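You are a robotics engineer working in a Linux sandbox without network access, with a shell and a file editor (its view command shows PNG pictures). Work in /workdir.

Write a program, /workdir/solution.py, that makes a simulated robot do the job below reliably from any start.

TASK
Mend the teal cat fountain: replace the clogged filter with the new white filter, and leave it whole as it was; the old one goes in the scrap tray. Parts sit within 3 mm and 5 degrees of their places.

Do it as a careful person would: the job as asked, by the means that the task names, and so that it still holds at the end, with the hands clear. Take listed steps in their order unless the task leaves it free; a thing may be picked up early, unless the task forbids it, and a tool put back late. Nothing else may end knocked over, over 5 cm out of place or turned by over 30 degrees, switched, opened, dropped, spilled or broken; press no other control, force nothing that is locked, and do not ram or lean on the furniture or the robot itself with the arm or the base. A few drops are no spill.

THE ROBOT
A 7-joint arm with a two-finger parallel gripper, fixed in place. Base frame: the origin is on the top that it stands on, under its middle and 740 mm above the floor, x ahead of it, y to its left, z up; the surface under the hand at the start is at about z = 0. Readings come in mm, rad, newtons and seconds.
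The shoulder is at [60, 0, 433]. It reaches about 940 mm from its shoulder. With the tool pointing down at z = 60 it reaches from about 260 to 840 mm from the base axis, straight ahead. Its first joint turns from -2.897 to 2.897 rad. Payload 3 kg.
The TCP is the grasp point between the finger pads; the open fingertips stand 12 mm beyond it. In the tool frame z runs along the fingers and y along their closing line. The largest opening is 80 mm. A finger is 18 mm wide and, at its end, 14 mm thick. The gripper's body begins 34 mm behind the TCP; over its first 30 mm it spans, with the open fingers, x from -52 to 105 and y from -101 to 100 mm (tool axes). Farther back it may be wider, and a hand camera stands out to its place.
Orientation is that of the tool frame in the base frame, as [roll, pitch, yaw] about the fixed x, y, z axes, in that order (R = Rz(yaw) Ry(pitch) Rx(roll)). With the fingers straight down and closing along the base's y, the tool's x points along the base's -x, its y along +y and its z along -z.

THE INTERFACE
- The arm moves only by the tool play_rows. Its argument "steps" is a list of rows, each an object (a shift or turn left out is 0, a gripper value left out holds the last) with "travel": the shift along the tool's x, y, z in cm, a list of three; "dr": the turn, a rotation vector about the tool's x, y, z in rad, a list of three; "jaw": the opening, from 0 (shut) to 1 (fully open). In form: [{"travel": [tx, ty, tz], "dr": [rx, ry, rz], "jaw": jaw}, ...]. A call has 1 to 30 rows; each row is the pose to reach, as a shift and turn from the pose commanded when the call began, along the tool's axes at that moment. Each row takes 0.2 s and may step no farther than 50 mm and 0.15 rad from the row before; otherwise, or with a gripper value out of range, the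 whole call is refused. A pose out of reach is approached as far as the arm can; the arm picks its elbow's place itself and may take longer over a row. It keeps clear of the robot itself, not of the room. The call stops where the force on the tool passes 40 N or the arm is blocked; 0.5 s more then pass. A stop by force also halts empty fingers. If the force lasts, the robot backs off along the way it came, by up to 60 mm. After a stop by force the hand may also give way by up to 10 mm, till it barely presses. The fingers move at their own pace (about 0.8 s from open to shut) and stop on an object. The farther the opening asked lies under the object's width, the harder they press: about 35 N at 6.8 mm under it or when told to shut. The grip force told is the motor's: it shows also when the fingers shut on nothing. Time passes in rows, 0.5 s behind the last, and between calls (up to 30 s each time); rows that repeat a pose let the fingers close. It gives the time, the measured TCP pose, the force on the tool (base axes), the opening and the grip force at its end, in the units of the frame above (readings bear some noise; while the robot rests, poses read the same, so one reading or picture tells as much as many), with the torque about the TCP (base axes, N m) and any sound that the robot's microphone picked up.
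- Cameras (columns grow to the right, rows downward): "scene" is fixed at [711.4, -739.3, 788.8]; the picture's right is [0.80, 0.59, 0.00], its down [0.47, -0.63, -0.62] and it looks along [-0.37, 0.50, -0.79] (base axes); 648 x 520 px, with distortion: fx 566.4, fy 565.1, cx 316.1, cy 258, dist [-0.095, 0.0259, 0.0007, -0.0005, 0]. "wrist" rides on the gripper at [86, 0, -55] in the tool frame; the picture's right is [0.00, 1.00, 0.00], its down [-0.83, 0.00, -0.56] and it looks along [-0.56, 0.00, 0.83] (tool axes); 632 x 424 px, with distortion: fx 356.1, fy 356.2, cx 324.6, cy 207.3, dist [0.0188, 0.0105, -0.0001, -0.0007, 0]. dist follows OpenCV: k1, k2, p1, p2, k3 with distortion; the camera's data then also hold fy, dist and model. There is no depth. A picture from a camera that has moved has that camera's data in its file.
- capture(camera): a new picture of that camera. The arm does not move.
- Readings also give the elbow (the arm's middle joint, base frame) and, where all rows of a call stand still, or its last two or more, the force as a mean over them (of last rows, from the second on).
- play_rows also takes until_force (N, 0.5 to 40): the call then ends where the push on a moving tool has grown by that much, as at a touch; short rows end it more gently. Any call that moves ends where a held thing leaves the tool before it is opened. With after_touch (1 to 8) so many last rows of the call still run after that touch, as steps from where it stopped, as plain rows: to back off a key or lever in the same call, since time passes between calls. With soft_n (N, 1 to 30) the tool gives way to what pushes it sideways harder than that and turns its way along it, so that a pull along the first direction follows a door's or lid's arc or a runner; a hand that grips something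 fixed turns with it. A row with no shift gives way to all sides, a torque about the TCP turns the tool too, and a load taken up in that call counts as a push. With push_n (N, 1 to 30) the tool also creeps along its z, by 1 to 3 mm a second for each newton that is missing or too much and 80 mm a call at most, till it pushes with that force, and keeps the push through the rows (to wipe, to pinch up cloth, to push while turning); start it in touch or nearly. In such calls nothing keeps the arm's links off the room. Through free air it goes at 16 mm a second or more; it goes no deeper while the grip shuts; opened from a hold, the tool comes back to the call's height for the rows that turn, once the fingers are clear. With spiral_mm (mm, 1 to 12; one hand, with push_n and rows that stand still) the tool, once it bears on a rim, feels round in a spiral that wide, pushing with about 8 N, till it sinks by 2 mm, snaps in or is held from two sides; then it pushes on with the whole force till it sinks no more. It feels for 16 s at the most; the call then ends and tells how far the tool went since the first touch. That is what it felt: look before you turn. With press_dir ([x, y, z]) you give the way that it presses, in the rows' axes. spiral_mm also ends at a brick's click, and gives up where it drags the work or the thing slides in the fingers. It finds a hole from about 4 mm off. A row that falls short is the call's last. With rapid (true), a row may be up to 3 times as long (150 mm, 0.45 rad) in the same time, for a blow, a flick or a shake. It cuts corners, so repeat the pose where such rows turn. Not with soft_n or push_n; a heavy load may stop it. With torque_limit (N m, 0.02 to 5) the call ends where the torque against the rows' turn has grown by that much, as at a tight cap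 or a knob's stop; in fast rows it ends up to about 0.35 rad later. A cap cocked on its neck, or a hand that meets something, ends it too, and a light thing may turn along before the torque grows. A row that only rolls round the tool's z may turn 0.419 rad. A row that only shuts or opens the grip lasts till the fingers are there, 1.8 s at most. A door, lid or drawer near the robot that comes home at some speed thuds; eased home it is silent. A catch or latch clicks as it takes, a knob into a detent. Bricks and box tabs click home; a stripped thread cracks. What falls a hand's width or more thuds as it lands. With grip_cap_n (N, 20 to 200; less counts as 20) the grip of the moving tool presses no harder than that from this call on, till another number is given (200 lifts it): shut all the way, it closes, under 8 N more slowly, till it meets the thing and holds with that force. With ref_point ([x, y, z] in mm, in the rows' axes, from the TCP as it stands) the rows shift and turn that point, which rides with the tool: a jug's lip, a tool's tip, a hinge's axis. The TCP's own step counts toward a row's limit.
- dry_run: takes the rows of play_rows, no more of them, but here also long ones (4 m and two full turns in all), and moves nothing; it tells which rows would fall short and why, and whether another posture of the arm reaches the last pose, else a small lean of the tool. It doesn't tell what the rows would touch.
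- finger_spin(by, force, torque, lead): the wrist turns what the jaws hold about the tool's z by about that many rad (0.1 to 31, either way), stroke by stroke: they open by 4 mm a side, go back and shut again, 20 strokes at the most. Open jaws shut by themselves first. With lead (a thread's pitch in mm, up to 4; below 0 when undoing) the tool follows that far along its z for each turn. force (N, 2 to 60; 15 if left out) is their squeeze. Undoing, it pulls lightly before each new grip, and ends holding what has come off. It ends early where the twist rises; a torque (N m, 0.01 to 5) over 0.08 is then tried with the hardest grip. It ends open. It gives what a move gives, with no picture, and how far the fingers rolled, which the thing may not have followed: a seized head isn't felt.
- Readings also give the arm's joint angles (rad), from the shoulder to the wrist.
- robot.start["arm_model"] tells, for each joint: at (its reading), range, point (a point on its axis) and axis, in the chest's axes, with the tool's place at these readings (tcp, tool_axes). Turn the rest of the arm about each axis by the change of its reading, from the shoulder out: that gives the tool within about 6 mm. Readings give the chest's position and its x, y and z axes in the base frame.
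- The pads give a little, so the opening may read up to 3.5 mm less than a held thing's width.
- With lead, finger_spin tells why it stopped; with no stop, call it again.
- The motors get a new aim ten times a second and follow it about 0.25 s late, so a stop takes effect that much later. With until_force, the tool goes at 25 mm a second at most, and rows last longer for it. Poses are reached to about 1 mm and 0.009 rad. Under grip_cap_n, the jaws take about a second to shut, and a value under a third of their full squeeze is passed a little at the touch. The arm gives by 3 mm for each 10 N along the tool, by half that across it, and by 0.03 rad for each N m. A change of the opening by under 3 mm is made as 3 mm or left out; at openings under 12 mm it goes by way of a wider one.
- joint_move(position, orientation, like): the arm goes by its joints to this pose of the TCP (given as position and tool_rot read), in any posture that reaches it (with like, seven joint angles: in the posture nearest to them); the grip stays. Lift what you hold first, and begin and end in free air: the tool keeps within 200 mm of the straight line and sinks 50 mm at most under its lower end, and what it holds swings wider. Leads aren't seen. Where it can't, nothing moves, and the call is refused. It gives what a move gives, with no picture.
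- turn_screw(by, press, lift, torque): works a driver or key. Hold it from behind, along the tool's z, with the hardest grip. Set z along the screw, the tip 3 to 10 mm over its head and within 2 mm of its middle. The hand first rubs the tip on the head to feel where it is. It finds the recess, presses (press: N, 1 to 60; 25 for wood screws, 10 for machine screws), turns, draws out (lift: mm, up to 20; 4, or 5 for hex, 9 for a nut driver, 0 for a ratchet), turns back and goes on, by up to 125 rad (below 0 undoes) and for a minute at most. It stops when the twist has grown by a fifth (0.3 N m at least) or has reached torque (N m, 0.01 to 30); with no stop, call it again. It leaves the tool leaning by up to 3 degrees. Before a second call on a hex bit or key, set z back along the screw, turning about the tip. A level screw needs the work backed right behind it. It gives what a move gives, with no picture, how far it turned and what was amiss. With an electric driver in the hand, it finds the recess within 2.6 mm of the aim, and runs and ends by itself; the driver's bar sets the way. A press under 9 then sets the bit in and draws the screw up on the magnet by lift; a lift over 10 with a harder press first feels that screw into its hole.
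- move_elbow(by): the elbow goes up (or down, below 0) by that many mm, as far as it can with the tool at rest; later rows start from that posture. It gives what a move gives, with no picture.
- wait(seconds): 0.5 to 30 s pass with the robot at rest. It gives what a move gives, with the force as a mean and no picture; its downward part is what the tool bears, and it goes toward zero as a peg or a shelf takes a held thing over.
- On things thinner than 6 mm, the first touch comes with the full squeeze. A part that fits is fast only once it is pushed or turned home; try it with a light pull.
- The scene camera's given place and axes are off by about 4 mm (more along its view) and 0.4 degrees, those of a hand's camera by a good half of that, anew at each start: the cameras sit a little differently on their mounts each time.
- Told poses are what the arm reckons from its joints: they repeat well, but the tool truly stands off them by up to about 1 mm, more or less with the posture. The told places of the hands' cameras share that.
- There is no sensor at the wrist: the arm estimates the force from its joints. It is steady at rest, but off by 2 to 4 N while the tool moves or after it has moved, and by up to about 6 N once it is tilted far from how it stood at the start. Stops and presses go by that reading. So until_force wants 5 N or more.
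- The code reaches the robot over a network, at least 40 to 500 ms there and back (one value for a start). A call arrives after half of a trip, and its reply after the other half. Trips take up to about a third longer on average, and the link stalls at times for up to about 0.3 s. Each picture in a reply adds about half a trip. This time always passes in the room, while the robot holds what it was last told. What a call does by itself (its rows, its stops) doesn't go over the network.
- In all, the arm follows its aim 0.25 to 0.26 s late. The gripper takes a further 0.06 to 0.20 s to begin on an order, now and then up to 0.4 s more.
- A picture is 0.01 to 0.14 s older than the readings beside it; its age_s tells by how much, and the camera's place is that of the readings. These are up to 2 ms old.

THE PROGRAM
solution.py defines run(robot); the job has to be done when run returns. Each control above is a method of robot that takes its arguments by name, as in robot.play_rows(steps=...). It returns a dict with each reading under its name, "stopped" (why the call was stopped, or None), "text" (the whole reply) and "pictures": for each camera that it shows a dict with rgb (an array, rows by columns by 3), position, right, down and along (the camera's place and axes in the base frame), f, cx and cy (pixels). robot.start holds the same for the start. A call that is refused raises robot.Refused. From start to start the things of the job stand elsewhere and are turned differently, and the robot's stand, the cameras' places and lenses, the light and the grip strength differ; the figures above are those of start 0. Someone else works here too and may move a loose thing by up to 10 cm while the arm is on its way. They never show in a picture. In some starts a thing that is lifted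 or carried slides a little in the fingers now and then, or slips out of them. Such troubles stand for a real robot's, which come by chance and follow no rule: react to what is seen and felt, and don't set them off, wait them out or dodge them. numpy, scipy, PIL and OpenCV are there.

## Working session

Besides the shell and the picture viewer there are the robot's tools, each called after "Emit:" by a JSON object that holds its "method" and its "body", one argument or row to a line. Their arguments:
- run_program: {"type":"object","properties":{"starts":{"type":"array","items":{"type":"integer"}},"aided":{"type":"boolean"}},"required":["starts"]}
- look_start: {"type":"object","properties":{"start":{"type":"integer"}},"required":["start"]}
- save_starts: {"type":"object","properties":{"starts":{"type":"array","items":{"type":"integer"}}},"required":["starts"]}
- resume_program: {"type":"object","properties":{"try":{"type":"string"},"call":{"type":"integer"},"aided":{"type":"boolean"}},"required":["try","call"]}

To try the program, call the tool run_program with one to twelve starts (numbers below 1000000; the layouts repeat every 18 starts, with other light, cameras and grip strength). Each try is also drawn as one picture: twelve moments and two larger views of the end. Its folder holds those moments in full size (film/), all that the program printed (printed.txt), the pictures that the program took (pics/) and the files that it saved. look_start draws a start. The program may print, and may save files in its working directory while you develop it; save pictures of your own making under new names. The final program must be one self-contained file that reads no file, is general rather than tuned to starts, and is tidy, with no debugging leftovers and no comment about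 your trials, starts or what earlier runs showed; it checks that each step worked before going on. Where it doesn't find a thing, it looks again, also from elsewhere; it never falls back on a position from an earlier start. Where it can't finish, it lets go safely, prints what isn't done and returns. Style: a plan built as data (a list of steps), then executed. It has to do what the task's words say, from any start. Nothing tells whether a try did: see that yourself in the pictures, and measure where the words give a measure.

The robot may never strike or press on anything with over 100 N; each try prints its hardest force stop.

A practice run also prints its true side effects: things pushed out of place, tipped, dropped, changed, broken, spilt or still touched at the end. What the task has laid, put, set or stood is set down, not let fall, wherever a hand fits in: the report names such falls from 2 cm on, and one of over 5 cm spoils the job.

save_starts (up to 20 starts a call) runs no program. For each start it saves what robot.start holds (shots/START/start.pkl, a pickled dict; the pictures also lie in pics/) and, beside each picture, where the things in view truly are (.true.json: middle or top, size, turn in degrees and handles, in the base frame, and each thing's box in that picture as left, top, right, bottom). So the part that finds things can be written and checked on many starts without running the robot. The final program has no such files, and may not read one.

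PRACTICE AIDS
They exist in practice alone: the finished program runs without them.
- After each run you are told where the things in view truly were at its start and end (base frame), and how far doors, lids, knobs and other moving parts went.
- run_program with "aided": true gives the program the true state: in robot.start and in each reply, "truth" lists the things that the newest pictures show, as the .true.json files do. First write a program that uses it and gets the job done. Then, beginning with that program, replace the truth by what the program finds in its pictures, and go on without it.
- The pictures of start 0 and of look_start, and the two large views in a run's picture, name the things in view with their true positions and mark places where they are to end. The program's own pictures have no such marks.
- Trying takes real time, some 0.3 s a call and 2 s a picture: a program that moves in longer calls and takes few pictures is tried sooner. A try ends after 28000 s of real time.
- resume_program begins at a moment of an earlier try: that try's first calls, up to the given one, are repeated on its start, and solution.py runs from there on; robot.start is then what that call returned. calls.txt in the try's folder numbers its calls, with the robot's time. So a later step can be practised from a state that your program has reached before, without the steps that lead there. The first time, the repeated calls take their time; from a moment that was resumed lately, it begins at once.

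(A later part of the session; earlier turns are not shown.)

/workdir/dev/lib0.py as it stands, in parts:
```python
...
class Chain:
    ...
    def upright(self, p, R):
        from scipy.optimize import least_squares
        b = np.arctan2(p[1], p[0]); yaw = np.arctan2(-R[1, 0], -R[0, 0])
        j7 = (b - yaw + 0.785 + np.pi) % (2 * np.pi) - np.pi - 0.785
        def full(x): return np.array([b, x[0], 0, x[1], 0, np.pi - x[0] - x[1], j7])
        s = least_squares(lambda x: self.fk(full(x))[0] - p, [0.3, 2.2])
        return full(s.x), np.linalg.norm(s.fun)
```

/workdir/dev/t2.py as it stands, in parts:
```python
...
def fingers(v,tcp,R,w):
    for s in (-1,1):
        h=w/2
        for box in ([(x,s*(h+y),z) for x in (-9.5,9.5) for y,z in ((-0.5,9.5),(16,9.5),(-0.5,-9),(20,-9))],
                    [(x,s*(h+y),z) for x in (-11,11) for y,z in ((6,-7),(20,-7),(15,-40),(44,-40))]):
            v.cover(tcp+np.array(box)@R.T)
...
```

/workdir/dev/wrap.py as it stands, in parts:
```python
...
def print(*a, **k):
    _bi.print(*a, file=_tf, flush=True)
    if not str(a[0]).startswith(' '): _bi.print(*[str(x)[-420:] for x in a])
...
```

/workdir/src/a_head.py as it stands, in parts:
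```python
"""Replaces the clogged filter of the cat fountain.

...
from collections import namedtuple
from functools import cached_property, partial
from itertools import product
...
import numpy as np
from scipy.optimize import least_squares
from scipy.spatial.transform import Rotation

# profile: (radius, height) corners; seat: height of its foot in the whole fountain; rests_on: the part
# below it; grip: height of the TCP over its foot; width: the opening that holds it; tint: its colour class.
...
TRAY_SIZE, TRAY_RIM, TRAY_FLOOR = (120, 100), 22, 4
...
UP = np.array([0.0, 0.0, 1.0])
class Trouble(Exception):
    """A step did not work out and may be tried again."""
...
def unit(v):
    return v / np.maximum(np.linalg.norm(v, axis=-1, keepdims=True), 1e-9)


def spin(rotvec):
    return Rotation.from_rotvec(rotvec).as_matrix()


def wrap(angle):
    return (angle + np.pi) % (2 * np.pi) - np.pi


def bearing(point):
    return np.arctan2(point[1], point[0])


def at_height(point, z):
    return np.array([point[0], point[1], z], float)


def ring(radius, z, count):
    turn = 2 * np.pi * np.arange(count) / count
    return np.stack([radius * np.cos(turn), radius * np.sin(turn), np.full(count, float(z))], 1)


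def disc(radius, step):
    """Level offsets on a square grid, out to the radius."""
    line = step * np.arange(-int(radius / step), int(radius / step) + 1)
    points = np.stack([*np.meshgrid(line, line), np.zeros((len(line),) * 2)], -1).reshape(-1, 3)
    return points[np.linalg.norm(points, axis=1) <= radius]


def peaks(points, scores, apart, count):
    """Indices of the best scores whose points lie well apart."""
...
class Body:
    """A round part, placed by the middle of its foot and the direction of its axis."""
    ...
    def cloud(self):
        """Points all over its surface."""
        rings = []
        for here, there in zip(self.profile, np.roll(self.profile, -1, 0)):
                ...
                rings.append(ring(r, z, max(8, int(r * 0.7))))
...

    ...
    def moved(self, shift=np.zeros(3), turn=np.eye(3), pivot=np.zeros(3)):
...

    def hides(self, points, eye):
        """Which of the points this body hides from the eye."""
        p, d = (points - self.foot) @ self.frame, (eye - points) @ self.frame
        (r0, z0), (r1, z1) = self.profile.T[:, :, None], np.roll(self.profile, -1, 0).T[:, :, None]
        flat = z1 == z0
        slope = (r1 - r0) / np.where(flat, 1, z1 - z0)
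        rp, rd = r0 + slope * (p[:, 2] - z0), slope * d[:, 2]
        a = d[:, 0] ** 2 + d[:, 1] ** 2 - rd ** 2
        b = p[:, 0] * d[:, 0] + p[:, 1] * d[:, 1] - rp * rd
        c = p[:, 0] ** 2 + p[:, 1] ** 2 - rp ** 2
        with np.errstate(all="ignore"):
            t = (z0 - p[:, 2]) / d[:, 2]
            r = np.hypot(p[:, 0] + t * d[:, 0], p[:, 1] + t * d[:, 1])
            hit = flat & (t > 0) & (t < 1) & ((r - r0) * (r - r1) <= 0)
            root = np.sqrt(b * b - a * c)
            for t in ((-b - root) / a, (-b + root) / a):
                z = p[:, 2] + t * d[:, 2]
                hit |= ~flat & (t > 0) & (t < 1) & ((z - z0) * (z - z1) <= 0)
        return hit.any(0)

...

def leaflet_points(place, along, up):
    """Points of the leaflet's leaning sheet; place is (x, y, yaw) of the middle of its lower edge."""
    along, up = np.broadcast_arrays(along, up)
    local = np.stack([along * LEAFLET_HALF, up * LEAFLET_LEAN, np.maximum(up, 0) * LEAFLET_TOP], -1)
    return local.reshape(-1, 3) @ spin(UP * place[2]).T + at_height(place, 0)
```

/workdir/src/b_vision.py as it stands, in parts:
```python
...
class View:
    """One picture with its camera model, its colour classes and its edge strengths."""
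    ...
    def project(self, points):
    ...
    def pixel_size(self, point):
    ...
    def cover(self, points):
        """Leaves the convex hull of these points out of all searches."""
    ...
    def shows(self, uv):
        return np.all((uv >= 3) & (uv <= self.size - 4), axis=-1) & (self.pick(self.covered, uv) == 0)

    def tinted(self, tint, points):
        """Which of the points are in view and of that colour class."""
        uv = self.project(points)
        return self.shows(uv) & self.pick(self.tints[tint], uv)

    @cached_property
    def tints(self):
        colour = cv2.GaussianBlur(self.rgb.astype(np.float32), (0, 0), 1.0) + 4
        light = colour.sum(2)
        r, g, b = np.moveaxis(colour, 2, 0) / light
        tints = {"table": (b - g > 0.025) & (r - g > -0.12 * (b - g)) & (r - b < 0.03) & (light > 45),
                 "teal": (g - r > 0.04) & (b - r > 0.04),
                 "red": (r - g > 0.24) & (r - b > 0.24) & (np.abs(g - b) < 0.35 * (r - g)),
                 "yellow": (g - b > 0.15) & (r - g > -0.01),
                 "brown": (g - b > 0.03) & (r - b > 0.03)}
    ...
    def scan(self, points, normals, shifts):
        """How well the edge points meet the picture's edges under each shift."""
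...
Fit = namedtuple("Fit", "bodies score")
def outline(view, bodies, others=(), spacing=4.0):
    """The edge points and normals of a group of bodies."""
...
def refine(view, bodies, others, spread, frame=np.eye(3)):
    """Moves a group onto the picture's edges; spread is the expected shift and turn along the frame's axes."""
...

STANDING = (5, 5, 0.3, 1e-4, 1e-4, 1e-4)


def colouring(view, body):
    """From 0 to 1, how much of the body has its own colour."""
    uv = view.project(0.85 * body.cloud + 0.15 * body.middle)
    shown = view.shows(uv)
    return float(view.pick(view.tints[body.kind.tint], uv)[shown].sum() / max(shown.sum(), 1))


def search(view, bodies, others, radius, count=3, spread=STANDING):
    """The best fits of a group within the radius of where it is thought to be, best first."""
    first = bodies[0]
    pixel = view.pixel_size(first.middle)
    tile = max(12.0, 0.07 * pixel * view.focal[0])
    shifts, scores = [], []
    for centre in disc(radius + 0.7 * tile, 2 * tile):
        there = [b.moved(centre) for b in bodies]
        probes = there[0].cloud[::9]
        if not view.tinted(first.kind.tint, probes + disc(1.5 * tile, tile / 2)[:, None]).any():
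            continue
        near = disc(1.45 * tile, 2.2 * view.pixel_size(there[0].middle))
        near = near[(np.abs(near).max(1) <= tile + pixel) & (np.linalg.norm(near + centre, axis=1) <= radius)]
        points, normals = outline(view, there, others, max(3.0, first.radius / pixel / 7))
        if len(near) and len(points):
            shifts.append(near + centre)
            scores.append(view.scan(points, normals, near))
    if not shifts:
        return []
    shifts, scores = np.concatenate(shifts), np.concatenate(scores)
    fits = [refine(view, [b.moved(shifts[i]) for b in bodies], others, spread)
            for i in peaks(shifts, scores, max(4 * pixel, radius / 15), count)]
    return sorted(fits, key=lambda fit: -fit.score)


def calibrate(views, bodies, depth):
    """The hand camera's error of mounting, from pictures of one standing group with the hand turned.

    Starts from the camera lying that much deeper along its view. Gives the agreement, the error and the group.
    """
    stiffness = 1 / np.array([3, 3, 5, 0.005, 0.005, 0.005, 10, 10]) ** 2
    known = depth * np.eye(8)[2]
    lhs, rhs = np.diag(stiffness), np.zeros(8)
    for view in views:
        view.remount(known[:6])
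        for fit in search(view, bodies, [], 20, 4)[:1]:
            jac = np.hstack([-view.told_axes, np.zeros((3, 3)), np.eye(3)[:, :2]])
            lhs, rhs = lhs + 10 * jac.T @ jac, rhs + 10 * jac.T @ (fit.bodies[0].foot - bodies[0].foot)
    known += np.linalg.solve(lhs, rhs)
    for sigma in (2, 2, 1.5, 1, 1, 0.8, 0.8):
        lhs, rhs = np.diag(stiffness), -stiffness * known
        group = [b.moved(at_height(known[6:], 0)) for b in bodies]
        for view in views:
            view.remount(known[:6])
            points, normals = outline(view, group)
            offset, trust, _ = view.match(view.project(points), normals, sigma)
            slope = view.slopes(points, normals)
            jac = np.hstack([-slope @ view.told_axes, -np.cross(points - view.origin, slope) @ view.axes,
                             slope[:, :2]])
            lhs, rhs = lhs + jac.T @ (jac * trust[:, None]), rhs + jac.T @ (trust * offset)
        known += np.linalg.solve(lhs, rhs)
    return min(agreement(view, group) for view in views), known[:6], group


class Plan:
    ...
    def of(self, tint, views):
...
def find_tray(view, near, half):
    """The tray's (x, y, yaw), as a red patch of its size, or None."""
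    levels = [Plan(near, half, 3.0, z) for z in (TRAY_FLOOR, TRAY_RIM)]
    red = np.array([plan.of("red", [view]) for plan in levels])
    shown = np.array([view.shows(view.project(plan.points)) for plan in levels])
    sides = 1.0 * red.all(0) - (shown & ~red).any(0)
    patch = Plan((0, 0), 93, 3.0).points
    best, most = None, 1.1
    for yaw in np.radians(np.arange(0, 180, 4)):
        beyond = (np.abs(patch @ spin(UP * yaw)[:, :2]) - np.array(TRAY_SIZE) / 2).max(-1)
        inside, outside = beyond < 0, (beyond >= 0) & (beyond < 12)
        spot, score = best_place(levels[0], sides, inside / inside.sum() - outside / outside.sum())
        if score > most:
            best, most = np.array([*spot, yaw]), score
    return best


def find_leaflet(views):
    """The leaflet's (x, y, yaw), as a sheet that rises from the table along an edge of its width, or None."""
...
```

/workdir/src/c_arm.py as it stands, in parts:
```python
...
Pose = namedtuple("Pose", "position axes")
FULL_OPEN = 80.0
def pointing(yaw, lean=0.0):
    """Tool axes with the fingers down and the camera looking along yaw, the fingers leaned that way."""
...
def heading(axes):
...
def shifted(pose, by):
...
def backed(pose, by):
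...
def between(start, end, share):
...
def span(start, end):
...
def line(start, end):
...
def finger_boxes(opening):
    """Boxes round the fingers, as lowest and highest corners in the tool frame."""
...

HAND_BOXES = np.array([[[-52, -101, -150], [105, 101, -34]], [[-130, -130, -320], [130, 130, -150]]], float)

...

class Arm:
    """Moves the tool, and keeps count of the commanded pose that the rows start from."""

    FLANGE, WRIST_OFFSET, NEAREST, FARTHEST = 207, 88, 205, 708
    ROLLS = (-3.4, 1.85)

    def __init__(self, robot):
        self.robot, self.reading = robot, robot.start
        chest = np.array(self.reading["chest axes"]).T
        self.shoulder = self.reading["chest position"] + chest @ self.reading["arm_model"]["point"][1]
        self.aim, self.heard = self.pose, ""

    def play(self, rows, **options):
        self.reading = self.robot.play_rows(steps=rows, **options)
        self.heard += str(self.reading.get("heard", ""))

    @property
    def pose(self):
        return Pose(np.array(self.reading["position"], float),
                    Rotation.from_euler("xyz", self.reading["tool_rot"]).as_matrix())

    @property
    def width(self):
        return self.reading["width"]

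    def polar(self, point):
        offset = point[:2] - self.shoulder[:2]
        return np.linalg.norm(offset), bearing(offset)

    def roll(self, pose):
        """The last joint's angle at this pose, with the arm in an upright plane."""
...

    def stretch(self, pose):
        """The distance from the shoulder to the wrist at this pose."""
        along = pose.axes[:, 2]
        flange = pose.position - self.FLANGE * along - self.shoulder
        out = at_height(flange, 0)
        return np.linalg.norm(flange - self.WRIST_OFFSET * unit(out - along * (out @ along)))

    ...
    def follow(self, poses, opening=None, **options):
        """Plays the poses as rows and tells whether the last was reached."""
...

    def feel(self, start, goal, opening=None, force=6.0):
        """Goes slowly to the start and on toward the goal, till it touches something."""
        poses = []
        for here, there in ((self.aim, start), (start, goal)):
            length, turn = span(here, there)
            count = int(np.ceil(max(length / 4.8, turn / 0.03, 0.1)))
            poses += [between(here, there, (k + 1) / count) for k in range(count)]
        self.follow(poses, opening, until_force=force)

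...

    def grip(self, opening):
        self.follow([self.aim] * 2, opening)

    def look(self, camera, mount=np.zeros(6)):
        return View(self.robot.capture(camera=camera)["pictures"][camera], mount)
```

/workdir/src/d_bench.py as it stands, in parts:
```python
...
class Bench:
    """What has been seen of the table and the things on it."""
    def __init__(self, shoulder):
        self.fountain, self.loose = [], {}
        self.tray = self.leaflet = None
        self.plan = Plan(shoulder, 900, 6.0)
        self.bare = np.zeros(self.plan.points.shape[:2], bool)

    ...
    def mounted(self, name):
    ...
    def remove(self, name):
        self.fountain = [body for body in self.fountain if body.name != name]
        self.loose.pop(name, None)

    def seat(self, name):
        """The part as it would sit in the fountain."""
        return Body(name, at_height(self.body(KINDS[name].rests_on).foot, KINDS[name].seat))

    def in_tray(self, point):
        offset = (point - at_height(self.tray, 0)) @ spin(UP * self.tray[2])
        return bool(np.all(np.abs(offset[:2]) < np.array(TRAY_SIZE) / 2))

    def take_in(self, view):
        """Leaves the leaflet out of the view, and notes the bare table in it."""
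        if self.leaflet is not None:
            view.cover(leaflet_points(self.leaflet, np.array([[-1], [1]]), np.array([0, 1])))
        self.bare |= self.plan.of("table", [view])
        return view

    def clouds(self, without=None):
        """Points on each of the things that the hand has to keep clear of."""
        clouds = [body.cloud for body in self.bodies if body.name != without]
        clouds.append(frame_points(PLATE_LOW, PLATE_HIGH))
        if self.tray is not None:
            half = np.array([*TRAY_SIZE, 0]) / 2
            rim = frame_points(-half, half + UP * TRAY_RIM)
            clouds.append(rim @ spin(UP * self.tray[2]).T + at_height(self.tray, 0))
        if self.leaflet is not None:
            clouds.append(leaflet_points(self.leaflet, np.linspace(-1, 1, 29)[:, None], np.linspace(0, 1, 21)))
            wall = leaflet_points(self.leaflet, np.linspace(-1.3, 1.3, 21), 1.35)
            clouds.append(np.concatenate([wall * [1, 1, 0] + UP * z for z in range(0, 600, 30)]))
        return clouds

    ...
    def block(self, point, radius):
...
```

```bash
cd /workdir && for n in spout dish "riser pipe" "pump cover" "clogged filter" "white filter"; do echo "== $n"; for r in runs/014_*; do grep -h "HELD $n" $r/printed.txt | head -2 | sed -e "s/.*HELD $n//" -e 's/agree //' -e 's/ [0-9.]*s$//' | tr '\n' '|'; echo " ${r#*_}"; done; done
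```

```text
== spout
 [ 0.5  0.3 12.9] lean 0.2 0.66| start0
 [ 0.2 -0.5 13.7] lean 0.1 0.63| [ 0.7 -0.3 13.3] lean 1.5 0.64| start1
 [ 1.4  0.  12.9] lean 0.2 0.68| [ 0.4  0.4 13.2] lean 0.3 0.69| start10
 [ 1.4 -0.3 14.1] lean 0.4 0.61| [ 0.7 -0.1 13.8] lean 0.3 0.64| start11
 [ 0.5  0.4 13.3] lean 0.2 0.64| [ 0.8  0.5 13.3] lean 0.2 0.67| start12
 [ 1.8 -0.3 12.7] lean 0.6 0.69| [-0.6 -0.7 13.2] lean 0.3 0.59| start13
 [ 1.5  0.3 13.1] lean 0.0 0.68| [ 0.7  0.4 14.8] lean 0.2 0.66| start14
 [ 3.2  0.4 12.8] lean 2.6 0.66| start2
 [ 0.7  0.2 13.3] lean 0.4 0.73| [ 0.5  0.  13.1] lean 0.2 0.69| start3
 [ 0.7  0.1 13.5] lean 0.7 0.69| [ 0.6  0.3 13.5] lean 0.4 0.54| start4
 [ 0.9 -0.5 13.3] lean 1.0 0.71| start8
 [ 0.5 -0.3 13.3] lean 0.7 0.73| [ 0.4 -0.  13.3] lean 0.4 0.62| start9
== dish
 [ 0.2  0.5 15.5] lean 0.2 0.71| start0
 [ 0.  -0.1 15.8] lean 0.2 0.81| [-0.2 -0.5 15.5] lean 0.1 0.77| start1
 [ 0.4  0.5 15.8] lean 0.1 0.84| [-0.2  0.5 15.9] lean -0.0 0.82| start10
 [ 0.4 -0.3 15.7] lean 0.1 0.79| [ 0.2 -0.5 15.6] lean 0.1 0.76| start11
 [-0.3 -0.  16.2] lean 0.3 0.83| [-0.1  0.4 16. ] lean 0.2 0.80| start12
 [ 0.5 -0.3 16.3] lean 0.2 0.85| [-0.2 -0.7 15.8] lean 0.0 0.80| start13
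 [ 0.7  0.6 15.6] lean 0.1 0.82| [-0.1  0.2 16.1] lean -0.2 0.81| start14
 [-0.3  0.3 16.9] lean 0.0 0.79| start2
 [ 0.4 -0.2 15.7] lean -0.0 0.83| [ 0.5  0.1 15.4] lean 0.1 0.85| start3
 [ 0.2  0.5 16.1] lean 0.0 0.75| [ 1.1  0.  16.2] lean 0.1 0.76| start4
 [ 0.  -0.4 15.7] lean -0.0 0.82| start8
 [-0.1 -0.4 15.8] lean 0.3 0.77| [ 0.1 -0.2 15.5] lean 0.2 0.76| start9
== riser pipe
 start0
 [ 0.8 -0.2 41.6] lean -0.0 0.62| [-0.3 -0.5 42.2] lean -0.0 0.51| start1
 [ 0.   0.4 41.9] lean -0.1 0.64| [-0.2  0.8 42.1] lean 0.2 0.62| start10
 [ 0.  -0.4 42.4] lean 0.1 0.55| [ 0.3 -0.2 42.2] lean 0.2 0.57| start11
 [ 0.3  0.2 41.6] lean 0.1 0.64| [ 0.6  0.6 41.5] lean 0.2 0.63| start12
 [-0.4 -0.2 42.1] lean 0.1 0.63| [ 0.2 -0.5 42.1] lean -0.2 0.57| start13
 [-0.7  0.4 42.3] lean -0.3 0.62| [-0.7  0.3 52.9] lean -0.5 0.60| start14
 [ 0.1 -0.2 42.1] lean -0.1 0.53| start2
 [ 0.6 -0.  42.2] lean 0.0 0.06| [ 7.1 -0.1 53.2] lean 9.5 0.39| start3
 [ 0.7  0.1 42. ] lean 0.2 0.58| [ 0.1 -0.2 42.3] lean -0.0 0.51| start4
 [ 1.   0.5 42.1] lean -0.0 0.63| start8
 [ 0.2 -0.5 42.3] lean 0.0 0.65| [-0.2 -0.1 42.5] lean 0.1 0.62| start9
== pump cover
 start0
 [-0.1 -0.4 28.6] lean -0.3 0.74| [-0.1 -0.5 28.9] lean -0.1 0.71| start1
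 [-1.2  0.3 29.2] lean -0.2 0.73| [-0.2  0.5 28.9] lean -0.2 0.77| start10
 [-0.6 -0.2 29.6] lean 0.1 0.67| [-1.4 -0.2 29.9] lean -0.2 0.69| start11
 [-0.1  0.5 28.9] lean -0.2 0.68| [ 0.1  0.5 29. ] lean -0.2 0.74| start12
 [-0.9 -0.2 29.8] lean 0.0 0.76| [ 0.1 -0.6 29.2] lean -0.0 0.69| start13
 [-0.4  0.5 28.7] lean -0.1 0.72| [-0.4  0.4 29.8] lean -0.2 0.72| start14
 start2
 [-0.  -0.9 29. ] lean -0.0 0.71| [ 0.  -0.  28.8] lean -0.2 0.70| start3
 [-0.8  0.7 29.2] lean -0.3 0.72| [-1.5  0.1 28. ] lean -0.1 0.64| start4
 [-3.6 -0.  33.2] lean 3.3 0.56| [-0.5 -0.4 28.7] lean -0.0 0.49| start8
 [-0.6 -0.5 30.1] lean -0.2 0.70| [-0.5 -0.1 28.5] lean -0.5 0.69| start9
== clogged filter
 start0
 [-0.9  0.2 28.9] lean 0.5 0.56| start1
 [ 0.1 -0.  28.6] lean 0.2 0.48| start10
 [ 0.9 -0.2 29. ] lean 0.6 0.47| start11
 [-0.4  0.6 29. ] lean 0.7 0.54| start12
 [ 0.5 -0.3 29.2] lean 0.5 0.54| start13
 [-0.   0.2 29.8] lean 0.3 0.50| start14
 start2
 [ 0.4  0.1 28.7] lean 0.5 0.54| start3
 [ 0.2 -0.6 29.4] lean 0.3 0.51| [ 0.6 -0.1 29.1] lean 0.5 0.47| start4
 [-0.3 -0.4 29.4] lean 0.4 0.53| start8
 [-0.6 -0.6 29.8] lean 0.1 0.49| start9
== white filter
 start0
 [ 0.3 -0.6 27.3] lean -0.2 0.46| start1
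 [ 0.6  0.5 27.7] lean 0.2 0.48| start10
 [ 0.4 -0.3 27.3] lean -0.3 0.43| start11
 [-3.5 -0.4 28.2] lean -5.4 0.54| [ 0.7  0.4 27.2] lean -0.0 0.50| start12
 [ 0.6 -0.8 27.4] lean -0.0 0.50| start13
 [ 0.9  0.1 27.5] lean 0.0 0.46| start14
 start2
 [-0.2 -0.1 29.9] lean -0.0 0.51| start3
 [ 0.8 -0.2 27.6] lean 0.0 0.39| start4
 [ 0.1 -0.4 28.3] lean -0.1 0.46| start8
 [ 0.5 -0.4 27.6] lean 0.0 0.48| start9
```

```bash
cd /workdir && cp -r src /tmp/src_v1 && python - <<'E'
s=open('src/a_head.py').read()
a=s.index('# profile:'); b=s.index('TRAY_SIZE')
s=s[:a]+'''# profile: (radius, height) corners; seat: height of its foot in the whole fountain; guide: the part that it
# goes onto; grips: (height over its foot, opening) where it can be held; rests: the tilts in degrees at which
# it lies still on a level floor; tint: its colour class.
Kind = namedtuple("Kind", "profile seat guide grips rests tint")
RING = [(14.1, 0), (22.1, 0), (23.5, 1.4), (23.5, 30.4), (22.1, 31.8), (14.1, 31.8)]
KINDS = {
    "basin": Kind([(0, 0), (84.3, 0), (93.6, 62.6), (89.4, 62.6), (79.9, 11.6), (75, 6.5), (32.4, 6.5),
                   (32.4, 9.6), (30, 9.6), (30, 6.5), (12.8, 6.5), (12.8, 37.3), (11.8, 38.7), (4.8, 38.7),
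                   (4.8, 59.6), (3.7, 61.8), (0, 61.8)], 0, None, [], [0], "teal"),
    "clogged filter": Kind(RING, 7, "basin", [(28.5, 45.7)], [0, 90], "brown"),
    "white filter": Kind(RING, 7, "basin", [(28, 45.7)], [0, 90], "pale"),
    "pump cover": Kind([(24.6, 0), (28.6, 0), (28.6, 36.8), (26.6, 38.9), (5.9, 38.9), (5.9, 36), (24.6, 36)],
                       7, "basin", [(29, 56), (9, 56)], [0, 90, 180], "pale"),
    "riser pipe": Kind([(6, 0), (18.1, 0), (18.1, 2.3), (11.4, 2.9), (12.1, 27.5), (7.1, 27.5), (7.1, 60.2),
                        (5.9, 61.5), (3.7, 61.5), (3.7, 22), (6, 22)],
                       46.9, "basin", [(42, 13.3), (16, 23)], [0, 101], "pale"),
    "dish": Kind([(7.4, 0), (58, 0), (66.1, 12.4), (64.4, 12.4), (57, 1), (17, 1), (17, 18.3), (16, 19.5),
                  (7.4, 19.5)], 74.8, "riser pipe", [(16, 32.9)], [0], "pale"),
    "spout": Kind([(7.5, 0), (16, 0), (16, 15.3), (13, 20.4), (2.7, 23.5), (2.7, 12), (7.5, 12)],
                  96.9, "riser pipe", [(14, 31), (7, 31)], [0, 90, 163], "yellow"),
}
WHOLE = ("basin", "clogged filter", "pump cover", "riser pipe", "dish", "spout")
SNAPS = ("pump cover", "riser pipe", "spout")
'''+s[b:]
s=s.replace('''    @cached_property
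    def frame(self):''','''    @property
    def bottom(self):
        """The height of its lowest point."""
        return self.foot[2] + (self.profile @ [-np.sin(self.tilt), self.axis[2]]).min()

    @cached_property
    def frame(self):''')
s=s.replace('''    def hides(self, points, eye):''','''    def flipped(self):
        return Body(self.name, self.point(self.height), -self.axis)

    def hides(self, points, eye):''')
s=s.replace('''def leaflet_points''','''def resting(name, near, floor, tilts):
    """The part on a level floor in every direction, at each of the tilts."""
    bodies = [Body(name, np.zeros(3), axis) for tilt in np.radians(tilts)
              for axis in ring(np.sin(tilt), np.cos(tilt), max(1, round(30 * np.sin(tilt))))]
    return [body.moved(at_height(near - body.middle, floor - body.bottom)) for body in bodies]


def leaflet_points''')
s=s.replace("from scipy.optimize import least_squares\n","from scipy.spatial.distance import cdist\n")
open('src/a_head.py','w').write(s)

s=open('src/b_vision.py').read()
a=s.index('STANDING = '); b=s.index('def calibrate')
s=s[:a]+'''STANDING = (5, 5, 0.3, 1e-4, 1e-4, 1e-4)
TUMBLED = (5, 5, 4, 0.1, 0.1, 0.1)


def colouring(view, body):
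    """From 0 to 1, how much of the body has its own colour."""
    uv = view.project(0.85 * body.cloud + 0.15 * body.middle)
    shown = view.shows(uv)
    return float(view.pick(view.tints[body.kind.tint], uv)[shown].sum() / max(shown.sum(), 1))


def best_of(fits, count):
    return sorted(fits, key=lambda fit: -fit.score)[:count]


def sweep(view, bodies, others, radius, count):
    """Rough fits of a group, shifted on its level by up to the radius."""
    first = bodies[0]
    pixel = view.pixel_size(first.middle)
    tile = max(12.0, 0.07 * pixel * view.focal[0])
    probes = first.cloud[::9] + disc(1.5 * tile, tile / 2)[:, None]
    shifts, scores = [], []
    for centre in disc(radius + 0.7 * tile, 2 * tile):
        if view.tinted(first.kind.tint, probes + centre).mean(1).max() < (0.3 if len(bodies) == 1 else 0.03):
            continue
        near = disc(1.45 * tile, 2.2 * view.pixel_size(first.middle + centre))
        near = near[(np.abs(near).max(1) <= tile + pixel) & (np.linalg.norm(near + centre, axis=1) <= radius)]
        points, normals = outline(view, [b.moved(centre) for b in bodies], others, max(3.0, first.radius / pixel / 7))
        if len(near) and len(points):
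            shifts.append(near + centre)
            scores.append(view.scan(points, normals, near))
    if not shifts:
        return []
    shifts, scores = np.concatenate(shifts), np.concatenate(scores)
    return [Fit([b.moved(shifts[i]) for b in bodies], scores[i])
            for i in peaks(shifts, scores, max(4 * pixel, radius / 15), count)]


def search(view, groups, others, radius, count=3, spread=STANDING):
    """The best fits of any of the groups within the radius of where it is thought to be, best first."""
    rough = best_of([fit for group in groups for fit in sweep(view, group, others, radius, min(count, 4))], count)
    return best_of([refine(view, fit.bodies, others, spread) for fit in rough], count)


def fit_held(view, part, pose):
    """The best fit of a part that may have slid or turned between the pads of the tool at this pose."""
    steady = refine(view, [part], [], (2, 0.5, 0.4, 0.003, 0.003, 0.003), pose.axes)
    slides = np.array(list(product(np.arange(-10, 10, 0.7), [0], np.arange(-6, 26, 1.0)))) @ pose.axes.T
    rough = []
    for turn in np.arange(-0.5, 0.51, 0.05):
        turned = part.moved(turn=spin(turn * pose.axes[:, 1]), pivot=pose.position)
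        scores = view.scan(*outline(view, [turned], (), 8.0), slides)
        rough.append(Fit([turned.moved(slides[scores.argmax()])], scores.max()))
    slid, = best_of([refine(view, fit.bodies, [], (4, 0.5, 4, 0.01, 0.1, 0.01), pose.axes)
                     for fit in best_of(rough, 5)], 1)
    return slid if slid.score > steady.score + 0.06 else steady


'''+s[b:]
s=s.replace("for fit in search(view, bodies, [], 20, 4)[:1]:","for fit in search(view, [bodies], [], 20, 4)[:1]:")
open('src/b_vision.py','w').write(s)

s=open('src/c_arm.py').read()
a=s.index('HAND_BOXES ='); b=s.index('class Arm')
s=s[:a]+'''def hand_boxes(opening):
    """Boxes round the gripper's body, its neck and its fingers."""
    return np.concatenate([[[[-52, -101, -150], [105, 101, -34]], [[-70, -70, -220], [70, 70, -150]]],
                           finger_boxes(opening)])


def corners(box, pose):
    return pose.position + np.array(list(product(*box.T))) @ pose.axes.T


'''+s[b:]
s=s.replace('''    FLANGE, WRIST_OFFSET, NEAREST, FARTHEST = 207, 88, 205, 708
''','''    FLANGE, WRIST_OFFSET, NEAREST, FARTHEST, GIRTH = 207, 88, 205, 708, 80
''')
a=s.index('    def stretch'); b=s.index('    def arc')
s=s[:a]+'''    def wrist(self, pose):
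        """The middle of the wrist at this pose, and the direction of its crosswise joint."""
        along = pose.axes[:, 2]
        flange = pose.position - self.FLANGE * along
        left = np.cross(UP, flange - self.shoulder)
        side = unit(left - along * (left @ along))
        return flange - self.WRIST_OFFSET * np.cross(along, side), side

    def reaches(self, pose):
        """Whether the pose is in easy reach; the fingers may lean far only toward the shoulder."""
        outward, sideways, _ = pose.axes[:, 2] @ spin(UP * self.polar(pose.position)[1])
        return (max(outward, abs(sideways)) < 0.62 and self.ROLLS[0] < self.roll(pose) < self.ROLLS[1]
                and self.NEAREST < np.linalg.norm(self.wrist(pose)[0] - self.shoulder) < self.FARTHEST)

    def gap(self, pose, boxes, points):
        """The least distance from the points to the forearm, the wrist and boxes that ride with the tool."""
        local = ((points - pose.position) @ pose.axes).astype(np.float32)[:, None]
        outside = np.maximum(np.maximum(boxes[:, 0] - local, local - boxes[:, 1]), 0)
        wrist, side = self.wrist(pose)
        back = unit(self.shoulder + 100 * UP - wrist)
        links = [wrist + a * side + b * back for a, b in product((-75, 75), (0, 110))]
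        links += [wrist + 220 * back, backed(pose, self.FLANGE + 20).position]
        return min(np.sqrt(np.einsum("pbc,pbc->pb", outside, outside).min(initial=np.inf)),
                   cdist(links, points).min(initial=np.inf) - self.GIRTH)

'''+s[b:]
a=s.index('    def feel'); b=s.index('    def grip')
s=s[:a]+'''    def feel(self, start, goal, pace, opening=None, force=6.0):
        """Goes to the start and on toward the goal by so many mm a row, till it touches something."""
        poses = []
        for here, there in ((self.aim, start), (start, goal)):
            length, turn = span(here, there)
            count = int(np.ceil(max(length / pace, turn / 0.03, 0.1)))
            poses += [between(here, there, (k + 1) / count) for k in range(count)]
        self.follow(poses, opening, until_force=force)

    def work_in(self, force):
        """Feels round for the way in, then pushes along the fingers with that force."""
        self.play([{}], push_n=force, spiral_mm=3)
        self.aim = self.pose

'''+s[b:]
s=s.replace('''    def polar(self''','''    @property
    def load(self):
        """The downward force on the tool."""
        return -self.reading["ft_force"][2]

    def polar(self''')
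s=s.replace("def look(self, camera, mount=np.zeros(6)):","def look(self, camera, mount):")
open('src/c_arm.py','w').write(s.rstrip('\n')+'\n')

s=open('src/d_bench.py').read()
s=s.replace("KINDS[name].rests_on","KINDS[name].guide")
s=s.replace('''    def clouds(self, without=None):''','''    def clouds(self):''').replace("[body.cloud for body in self.bodies if body.name != without]","[body.cloud for body in self.bodies]")
s=s.replace('''        self.fountain, self.loose = [], {}
''','''        self.fountain, self.loose, self.lost = [], {}, {}
''')
s=s.replace('''        self.loose.pop(name, None)
''','''        self.loose.pop(name, None)

    def lose(self, body):
        """Forgets how the part lies, but not where to begin looking for it."""
        self.remove(body.name)
        self.lost[body.name] = body.middle

    def put(self, body):
        """Notes a loose part; one that all but stands on the table is taken to do so."""
        if body.kind.profile is RING and body.axis[2] < 0:
            body = body.flipped()
        if body.tilt < 0.1 and abs(body.foot[2]) < 3:
            body = Body(body.name, at_height(body.middle, 0))
        self.loose[body.name] = body
''')
open('src/d_bench.py','w').write(s)
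E
cat > src/e_job.py <<'E'


# ---------------------------------------------------------------- the job

HOVER = 50      # a part is looked at from this far before the grip
OVER = 25       # a held part passes this far over other things
SPARE = 24      # the fingers stand this much wider than the part that they come for
SEEN = 0.33     # the least agreement that counts as seeing a part
SURE = 0.55     # an agreement that ends the search for a better one
ASKEW = 0.06    # a part that is tilted more than this in the fingers is set down and taken anew
LEANS = np.arange(0, 2.3, 0.1)
TURNS = sorted(np.radians(range(-180, 180, 15)), key=abs)


class Job:
    """The steps of the plan, and the looking and handling that they are made of."""

    def __init__(self, robot):
        self.arm = Arm(robot)
        self.bench = Bench(self.arm.shoulder)
        self.mount = np.zeros(6)
        self.yaw = heading(self.arm.aim.axes)
        self.held, self.hold_width = None, None

    # -------- moving

    def crowding(self, pose, boxes, clouds):
        """A cost for how near the arm comes to things at this pose; infinite where it would touch."""
        if min(corners(box, pose)[:, 2].min() for box in boxes) < 2:
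            return np.inf
        gaps = [self.arm.gap(pose, boxes, cloud) for cloud in clouds]
        return np.inf if min(gaps) < 1 else sum(max(0, 30 - gap) ** 2 for gap in gaps)

    def best_pose(self, place, opening, leans, yaws=None):
        """Of the poses place(yaw, lean), the least leaned and least crowded in reach: its cost, yaw and lean."""
        boxes, clouds = hand_boxes(opening), self.bench.clouds()
        best = (np.inf, None, None)
        for size in leans:
            for yaw, lean in product(yaws or self.yaw + np.array(TURNS), {size, -size}):
                cost = 40 * abs(wrap(yaw - self.yaw))
                if cost < best[0] and self.arm.reaches(place(yaw, lean)):
                    best = min(best, (cost + self.crowding(place(yaw, lean), boxes, clouds), yaw, lean),
                               key=lambda option: option[0])
            if best[0] < np.inf:
                break
        return best

    def move(self, poses, opening=None):
        arrived = self.arm.follow(poses, opening)
        if not arrived and not self.arm.reading["stopped"] and span(self.arm.pose, poses[-1])[0] < 20:
            arrived = self.arm.follow(line(self.arm.aim, poses[-1]))
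        self.check_grip()
        if not arrived:
            raise Trouble(f"the arm did not get there ({self.arm.reading['stopped'] or 'out of reach'})")

    def rise(self, by):
        self.move(line(self.arm.aim, shifted(self.arm.aim, UP * by)))

    def travel(self, goal, opening=None):
        """Goes to the pose, as low as it can while well clear of everything."""
        boxes, points = hand_boxes(opening or self.arm.width), np.concatenate(self.bench.clouds())
        if self.held:
            boxes = np.concatenate([boxes, [[self.held.cloud.min(0), self.held.cloud.max(0) + 8 * UP]]])
        for height in np.arange(max(self.arm.aim.position[2], goal.position[2]), 420, 10):
            route = self.arm.route(goal, height)
            if all(self.arm.gap(pose, boxes, points) > 15 for pose in route if pose.position[2] > height - 1):
                break
        self.move(route, opening)

    def overlook(self, point, height, turn=0.0):
        """A pose in easy reach from which the hand camera looks down on the point."""
        distance, direction = self.arm.polar(point)
        place = self.arm.shoulder + np.clip(distance, 345, 700) * spin(UP * direction)[:, 0]
        return Pose(at_height(place, height), pointing(direction + turn))

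    # -------- looking

    def carried(self):
        """The held part where it is now."""
        pose = self.arm.pose
        return self.held.moved(pose.position, pose.axes)

    def glance(self, camera="wrist"):
        view = self.arm.look(camera, self.mount * (camera == "wrist"))
        for box in finger_boxes(self.arm.width):
            view.cover(corners(box, self.arm.pose))
        return self.bench.take_in(view)

    def besides(self, *names):
        """The known bodies that may hide those named."""
        return [body for body in self.bench.bodies if body.name not in names] + ([self.carried()] if self.held else [])

    def spot_fountain(self, view, near, radius):
        group = [body.moved(at_height(near - self.bench.fountain[0].foot, 0)) for body in self.bench.fountain]
        others = self.besides(*[body.name for body in group])
        fits = search(view, [group], others, 20)
        if not fits or fits[0].score < SURE:
            fits = best_of(fits + search(view, [group], others, radius), 1)
        if not fits or fits[0].score < SEEN:
            return False
        self.bench.fountain = [old.moved(at_height(new.foot - old.foot, 0))
                               for old, new in zip(self.bench.fountain, fits[0].bodies)]
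        return True

    def spot_tray(self, view, near, radius):
        tray = find_tray(view, near, radius + 80)
        if tray is not None:
            self.bench.tray = tray
        return tray is not None

    def fit_part(self, view, guesses, radius, count, spread):
        """The fits of a part that have its colour and lie in no other thing, best first."""
        others = self.besides(guesses[0].name)
        fits = search(view, [[guess] for guess in guesses], others, radius, count, spread)
        return [fit for fit in fits if fit.score > SEEN and colouring(view, fit.bodies[0]) > 0.4]

    def spot_standing(self, name, view, near, radius):
        for fit in self.fit_part(view, [Body(name, at_height(near, 0))], radius, 5, STANDING)[:1]:
            if fit.score > SEEN + 0.1:
                self.bench.put(fit.bodies[0])
                return True
        return False

    def spot_fallen(self, name, view, near, radius):
        """Looks for the part at rest on the table, then anyhow on or in the fountain."""
        seat, rests = self.bench.seat(name).foot, KINDS[name].rests
        stages = [(resting(name, near, 0, rests), radius)]
        if np.linalg.norm((seat - near)[:2]) < 250:
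            floors = [floor for floor in (6.5, 26, 46, 60, 76, 94) if floor < self.bench.top]
            stages += [([Body(name, seat + UP * z) for z in range(0, 40, 4)], 6)]
            stages += [(resting(name, seat, floor, rests), 90) for floor in floors]
            stages += [(resting(name, seat, floor, range(12, 170, 13)), 90) for floor in floors]
        fits = []
        for count, (guesses, reach) in enumerate(stages):
            fits = best_of(fits + self.fit_part(view, guesses, reach, 10, TUMBLED), 1)
            if fits and fits[0].score > SURE and count:
                break
        if fits and fits[0].score > SEEN + 0.1:
            self.bench.put(fits[0].bodies[0])
            return True
        return False

    def hunt(self, what, spot, near):
        """Looks for a thing from high over the place, then all over the table, till spot finds it."""
        middle = self.arm.polar(near)[1]
        places = [(near, 230, 0.0), (near, 230, 1.3), (near, 230, -1.3)]
        for distance, turn in ((350, 0), (350, -0.7), (620, -0.5), (620, 0), (620, 0.5), (350, 0.7)):
            point = at_height(self.arm.shoulder, 0) + spin(UP * (middle + turn))[:, 0] * distance
            if self.bench.bare[np.linalg.norm(self.bench.plan.points - point, axis=2) < 100].mean() > 0.4:
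                places.append((point, 330, 0.0))
        for point, height, turn in places:
            self.travel(self.overlook(point, height, turn), None if self.held else FULL_OPEN)
            if spot(self.glance(), point, 1.2 * height) or (not turn and spot(self.glance("scene"), near, 600)):
                return
        raise Trouble(f"the {what} was not found")

    def find_fountain(self, view):
        """Finds the fountain anew and tells whether it still stands where it was."""
        before = self.bench.fountain[0].foot
        if self.spot_fountain(view, before, 130):
            return np.linalg.norm(self.bench.fountain[0].foot - before) < 15
        self.hunt("fountain", self.spot_fountain, before)
        return False

    def find_part(self, name, view):
        """Finds the part anew and tells whether it still lies as it did."""
        if self.bench.mounted(name):
            return self.find_fountain(view)
        before = self.bench.body(name)
        standing = not before.tilt and not before.foot[2]
        guesses = [before] if standing else [before, before.flipped()]
        for fit in self.fit_part(view, guesses, 20, 6, STANDING if standing else TUMBLED)[:1]:
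            self.bench.put(fit.bodies[0])
            return self.bench.body(name).axis @ before.axis > 0.99
        self.bench.lose(before)
        if not self.spot_standing(name, view, before.middle, 130):
            self.hunt(name, partial(self.spot_fallen, name), before.middle)
        return False

    def measure(self, body, view, radius=6):
        """The part's own fit near where it should be, free to tilt a little, or None."""
        fits = search(view, [[body]], self.besides(body.name), radius, 3, (4, 4, 3, 0.05, 0.05, 0.05))
        return fits[0].bodies[0] if fits and fits[0].score > SEEN else None

    def measure_held(self, view):
        """Notes how the part lies in the fingers now."""
        pose = self.arm.pose
        fit = fit_held(view, self.carried(), pose)
        if fit.score > SEEN:
            self.held = fit.bodies[0].moved(-pose.position).moved(turn=pose.axes.T)

    # -------- handling

    def check_grip(self):
        stop = self.arm.reading["stopped"] or ""
        if self.held and (self.arm.width < self.hold_width - 5 or "left the tool" in stop):
            part, self.held = self.carried(), None
            self.bench.lose(part)
            raise Trouble(f"the {part.name} slipped out of the fingers")

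    def plan_grip(self, body):
        """How to take the part across its axis: a function from the part to the tool's pose, and its width."""
        def place(part, height, rise, yaw, lean):
            along = np.arctan2(-part.axis @ spin(UP * yaw)[:, 0], part.axis[2]) if yaws or part.axis[2] < 0 else 0
            return Pose(part.point(height) + rise * UP, pointing(yaw, np.clip(wrap(along + lean), -0.4, 0.4)))

        first, footward = body.kind.grips[0], bearing(-body.axis)
        grips = sorted(body.kind.grips, key=lambda grip: -body.point(grip[0])[2] - 8 * (grip is first))
        choices = [[footward], [footward + np.pi]] if np.sin(body.tilt) > 0.12 else [None]
        for yaws, (height, width), rise, spare in product(choices, grips, (0, 4, 8), (SPARE, SPARE / 2)):
            opening = min(width + spare, FULL_OPEN)
            leans = LEANS[:5] + max(body.tilt - 0.4, 0) + 0.0
            leans = np.arange(0, 0.85, 0.1) + max(body.tilt - 0.4, 0)
            _, yaw, lean = self.best_pose(partial(place, body, height, rise), opening, leans, yaws)
            if yaw is not None:
                return partial(place, height=height, rise=rise, yaw=yaw, lean=lean), width, opening
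        raise Trouble(f"the hand cannot get at the {body.name}")

    def approach(self, name):
        """Brings the open fingers round the part; gives the part as seen just before, and its width there."""
        if self.bench.body(name) is None:
            self.hunt(name, partial(self.spot_fallen, name), self.bench.lost[name])
        for _ in range(5):
            pose_for, width, opening = self.plan_grip(self.bench.body(name))
            self.travel(backed(pose_for(self.bench.body(name)), HOVER), opening)
            view = self.glance()
            if self.find_part(name, view):
                break
        else:
            raise Trouble(f"the {name} does not stay put")
        body = self.bench.body(name)
        if self.bench.mounted(name):
            body = self.measure(body, view) or body
        pose = pose_for(body)
        for force in (6, 9):
            self.arm.feel(backed(pose, min(HOVER - 4, span(self.arm.aim, pose)[0])), pose, 4.8, opening, force)
            if span(self.arm.pose, pose)[0] < 3:
                return body, width
        self.move(line(self.arm.aim, backed(pose, HOVER)))
        raise Trouble(f"the fingers met something on their way to the {name}")

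    def pick(self, name):
        """Grips the part as it lies, by degrees so as not to jolt it, and draws it off its seat."""
        body, width = self.approach(name)
        self.arm.heard = ""
        for opening in (width + 3, width - 2, 0):
            self.arm.grip(opening)
        if abs(self.arm.width - width) > 4:
            self.let_go(width + SPARE)
            raise Trouble(f"the fingers missed the {name}")
        pose, load = self.arm.pose, self.arm.load
        part = body.moved(-pose.position).moved(turn=pose.axes.T)
        self.held, self.hold_width = Body(name, part.foot * [1, 0, 1], part.axis * [1, 0, 1]), self.arm.width
        self.bench.remove(name)
        base = self.arm.aim
        self.move([shifted(base, UP * z) for z in (2, 4, 6, 8, 8, 8)])
        if self.arm.load - load > 7:
            self.move([shifted(base, UP * z) for z in (6, 4, 2, 1, 0, 0)])
            self.let_go(width + SPARE)
            self.bench.fountain.append(body)
            raise Trouble(f"the {name} does not come off")

    def take(self, name):
        """Ends holding the part upright; one that has fallen over or turned in the fingers is stood up first."""
        for _ in range(6):
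            if not self.held:
                self.pick(name)
            if abs(self.held_lean()) < ASKEW:
                return
            self.stand()
        raise Trouble(f"the {name} could not be stood up")

    def held_lean(self):
        """The lean of the tool at which the held part is upright."""
        return np.arctan2(-self.held.axis[0], -self.held.axis[2])

    def standing(self, point, yaw, lean):
        """The tool's pose that rests the held part on the point, that far from upright."""
        axes = pointing(yaw, self.held_lean() + lean)
        part = self.held.moved(turn=axes)
        return Pose(point - at_height(part.foot, part.bottom), axes)

    def hover(self, point, height, leans):
        """Brings the held part to that height over the point, and looks at it and at what is below."""
        _, yaw, lean = self.best_pose(partial(self.standing, point), self.hold_width + 14, leans)
        if yaw is None:
            raise Trouble(f"the hand cannot get the {self.held.name} there")
        self.travel(shifted(self.standing(point, yaw, lean), UP * (height - point[2])))
        view = self.glance()
        self.measure_held(view)
        return view, partial(self.standing, yaw=yaw, lean=lean)

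    def lower(self, goal):
        """Lowers the held part till it bears on something, and tells how far above the goal that is."""
        for force in (6, 9):
            start = Pose(at_height(goal.position, self.arm.aim.position[2] - 1), goal.axes)
            self.arm.feel(start, shifted(goal, -3 * UP), 2.5, force=force)
            self.check_grip()
            short = self.arm.pose.position[2] - goal.position[2]
            if short < 2:
                break
        return short

    def push_home(self, goal):
        """Lowers the held part to the goal, working it in where it needs that, and tells whether it went home."""
        def home():
            if self.held.name in SNAPS:
                return "snap" in self.arm.heard
            return self.arm.pose.position[2] - goal.position[2] < 2

        self.arm.heard = ""
        self.lower(goal)
        for force in (16, 24, 30) if self.held.name in SNAPS else (10, 10):
            if not home():
                self.arm.work_in(force)
                self.check_grip()
        return home()

    def let_go(self, opening=None):
        """Opens the fingers and draws the hand back."""
        self.held = None
        self.arm.grip(opening or self.arm.width + 14)
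        self.move(line(self.arm.aim, backed(self.arm.aim, HOVER)))

    def free_spot(self):
        """A place on the bare table, near the fountain, where the held part can be set down most nearly upright."""
        room, points = self.bench.room()[::4, ::4].ravel(), self.bench.plan.points[::4, ::4].reshape(-1, 3)
        reach = np.linalg.norm((points - self.arm.shoulder)[:, :2], axis=1)
        costs = (0.3 * np.maximum(self.held.radius + 50 + self.held.height - room, 0) ** 2
                 + 0.2 * np.maximum(np.abs(reach - 540) - 150, 0) ** 2
                 + np.linalg.norm(points - self.bench.fountain[0].foot, axis=1))
        costs[room < self.held.radius + 22] = np.inf
        for lean in LEANS[LEANS > abs(self.held_lean()) - 1.35]:
            best, least = None, np.inf
            for i in np.argsort(costs)[:100]:
                if costs[i] < least:
                    cost = costs[i] + self.best_pose(partial(self.standing, points[i]), self.hold_width + SPARE, [lean])[0]
                    best, least = (points[i], cost) if cost < least else (best, least)
            if best is not None:
                return best, lean
        raise Trouble(f"there is no room for the {self.held.name}")

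    def stand(self):
        """Sets the held part down on the bare table and sees how it stands."""
        name, (spot, lean) = self.held.name, self.free_spot()
        _, pose_for = self.hover(spot, OVER, [lean])
        if self.lower(pose_for(spot)) > 5:
            self.bench.block(spot, 60)
            self.rise(HOVER)
            raise Trouble(f"something is in the way of the {name}")
        part = self.carried()
        self.bench.put(Body(name, at_height(part.foot, 0)))
        self.let_go()
        if part.tilt > 0.3:
            self.bench.lose(part)
            self.hunt(name, partial(self.spot_fallen, name), part.middle)
        else:
            self.find_part(name, self.glance())

    def tray_spot(self):
        """The tray's middle, or a little nearer where that is hard to reach."""
        middle = at_height(self.bench.tray, TRAY_FLOOR)
        distance, direction = self.arm.polar(middle)
        return middle - np.clip(distance - 750, 0, 14) * spin(UP * direction)[:, 0]

    # -------- steps

    def survey(self):
        """Finds the leaflet, the fountain, the tray and the white filter from afar."""
        views = [View(self.arm.robot.start["pictures"][camera]) for camera in ("scene", "wrist")]
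        self.bench.leaflet = find_leaflet(views)
        for view in views:
            self.bench.take_in(view)
        middle = at_height(self.arm.aim.position, 0)
        self.rise(max(320 - self.arm.aim.position[2], 0))
        self.bench.fountain = [Body(name, middle + UP * KINDS[name].seat) for name in WHOLE]
        for what, spot in (("fountain", self.spot_fountain), ("tray", self.spot_tray),
                           ("white filter", partial(self.spot_standing, "white filter"))):
            near = self.bench.fountain[0].foot
            if not any(spot(view, near, 750) for view in views):
                self.hunt(what, spot, near)

    def calibrate(self):
        """Finds how the hand camera sits on its mount, from three sides of the fountain."""
        basin = self.bench.fountain[0].foot
        self.yaw, views = self.arm.polar(basin)[1], []
        side = 1.2 if wrap(heading(self.arm.aim.axes) - self.yaw) > 0 else -1.2
        for turn in (side, 0, -side):
            self.travel(self.overlook(basin, 185, turn))
            views.append(self.glance())
        score, mount, fountain = max((calibrate(views, self.bench.fountain, depth) for depth in range(-8, 9, 4)),
                                     key=lambda result: result[0])
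        if score < SEEN + 0.1:
            self.hunt("fountain", self.spot_fountain, basin)
            raise Trouble("the fountain was not where it had been seen")
        self.mount, self.bench.fountain = mount, fountain

    def set_aside(self, name):
        """Stands the part on the bare table."""
        self.take(name)
        self.stand()

    def scrap(self, name):
        """Stands the part in the scrap tray."""
        self.take(name)
        for _ in range(4):
            before = self.tray_spot()
            view, pose_for = self.hover(before, 60, LEANS[:7])
            if not self.spot_tray(view, before, 130):
                self.hunt("tray", self.spot_tray, before)
            elif np.linalg.norm(self.tray_spot() - before) < 25:
                break
        else:
            raise Trouble("the tray does not stay put")
        if self.lower(pose_for(self.tray_spot())) > 5:
            self.rise(HOVER)
            raise Trouble("something is in the way in the tray")
        part = Body(name, at_height(self.carried().foot, TRAY_FLOOR))
        self.bench.put(part)
        self.let_go()
        self.find_part(name, self.glance())
        if not self.bench.in_tray(self.bench.body(name).middle):
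            raise Trouble(f"the {name} is not in the tray")

    def fit(self, name):
        """Sets the part on its seat in the fountain."""
        for _ in range(5):
            self.take(name)
            view, pose_for = self.hover(self.bench.seat(name).foot, self.bench.top + OVER, [0])
            if self.find_fountain(view) and abs(self.held_lean()) < ASKEW:
                break
        else:
            raise Trouble(f"the {name} could not be lined up")
        seat = self.bench.seat(name)
        if not self.push_home(pose_for(seat.foot)):
            self.rise(self.bench.top + OVER - self.carried().foot[2])
            raise Trouble(f"the {name} did not go home")
        self.bench.fountain.append(Body(name, at_height(self.carried().foot, seat.foot[2])))
        self.let_go()
        view = self.glance()
        self.find_fountain(view)
        seat, part = self.bench.seat(name), self.measure(self.bench.body(name), view)
        if part is None or np.linalg.norm(part.middle - seat.middle) > 3 or part.tilt > 0.08:
            self.bench.lose(seat)
            raise Trouble(f"the {name} does not sit right")
        self.bench.fountain[-1] = Body(name, at_height(part.middle, seat.foot[2]))

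    def withdraw(self):
        """Takes the hand clear and sees that the fountain is whole."""
        self.travel(self.overlook(self.bench.fountain[0].foot, 230), FULL_OPEN)
        self.find_fountain(self.glance())

    def give_up(self):
        """Sets down what the hand holds, if need be right where it is, and takes the hand clear."""
        with suppress(Trouble):
            if self.held:
                self.stand()
        with suppress(Trouble):
            if self.held:
                self.lower(shifted(self.arm.aim, -UP * self.carried().bottom))
                self.let_go()
        with suppress(Trouble):
            self.rise(max(230 - self.arm.aim.position[2], 0))


Step = namedtuple("Step", "words action parts")
PLAN = [
    Step("find the things", Job.survey, ()),
    Step("calibrate the hand camera", Job.calibrate, ()),
    Step("take off the spout", Job.set_aside, ("spout",)),
    Step("take off the dish", Job.set_aside, ("dish",)),
    Step("take off the riser pipe", Job.set_aside, ("riser pipe",)),
    Step("take off the pump cover", Job.set_aside, ("pump cover",)),
    Step("put the clogged filter in the scrap tray", Job.scrap, ("clogged filter",)),
    Step("fit the white filter", Job.fit, ("white filter",)),
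    Step("fit the pump cover", Job.fit, ("pump cover",)),
    Step("fit the riser pipe", Job.fit, ("riser pipe",)),
    Step("fit the dish", Job.fit, ("dish",)),
    Step("fit the spout", Job.fit, ("spout",)),
    Step("take the hand clear", Job.withdraw, ()),
]
ATTEMPTS = 5


def attempt(job, step):
    """Carries out a step, beginning anew after each trouble, and tells whether it got done."""
    for _ in range(ATTEMPTS):
        try:
            step.action(job, *step.parts)
            return True
        except Trouble as trouble:
            print(f"While trying to {step.words}: {trouble}.")
    return False


def run(robot):
    job = Job(robot)
    for number, step in enumerate(PLAN):
        if not attempt(job, step):
            job.give_up()
            print("Not done: " + "; ".join(left.words for left in PLAN[number:]) + ".")
            return
    print("The fountain is whole with the white filter in it; the clogged one is in the scrap tray.")
E
python - <<'E'
s=open('/workdir/src/a_head.py').read()
s=s.replace("from functools import","from contextlib import suppress\nfrom functools import")
open('/workdir/src/a_head.py','w').write(s)
s=open('/workdir/src/c_arm.py').read()
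s=s.replace('''        self.reading = self.robot.play_rows(steps=rows, **options)
''','''        try:
            self.reading = self.robot.play_rows(steps=rows, **options)
        except self.robot.Refused as refusal:
            raise Trouble(f"a move was refused ({refusal})") from refusal
''')
open('/workdir/src/c_arm.py','w').write(s)
E
```

```text
(no output)
```

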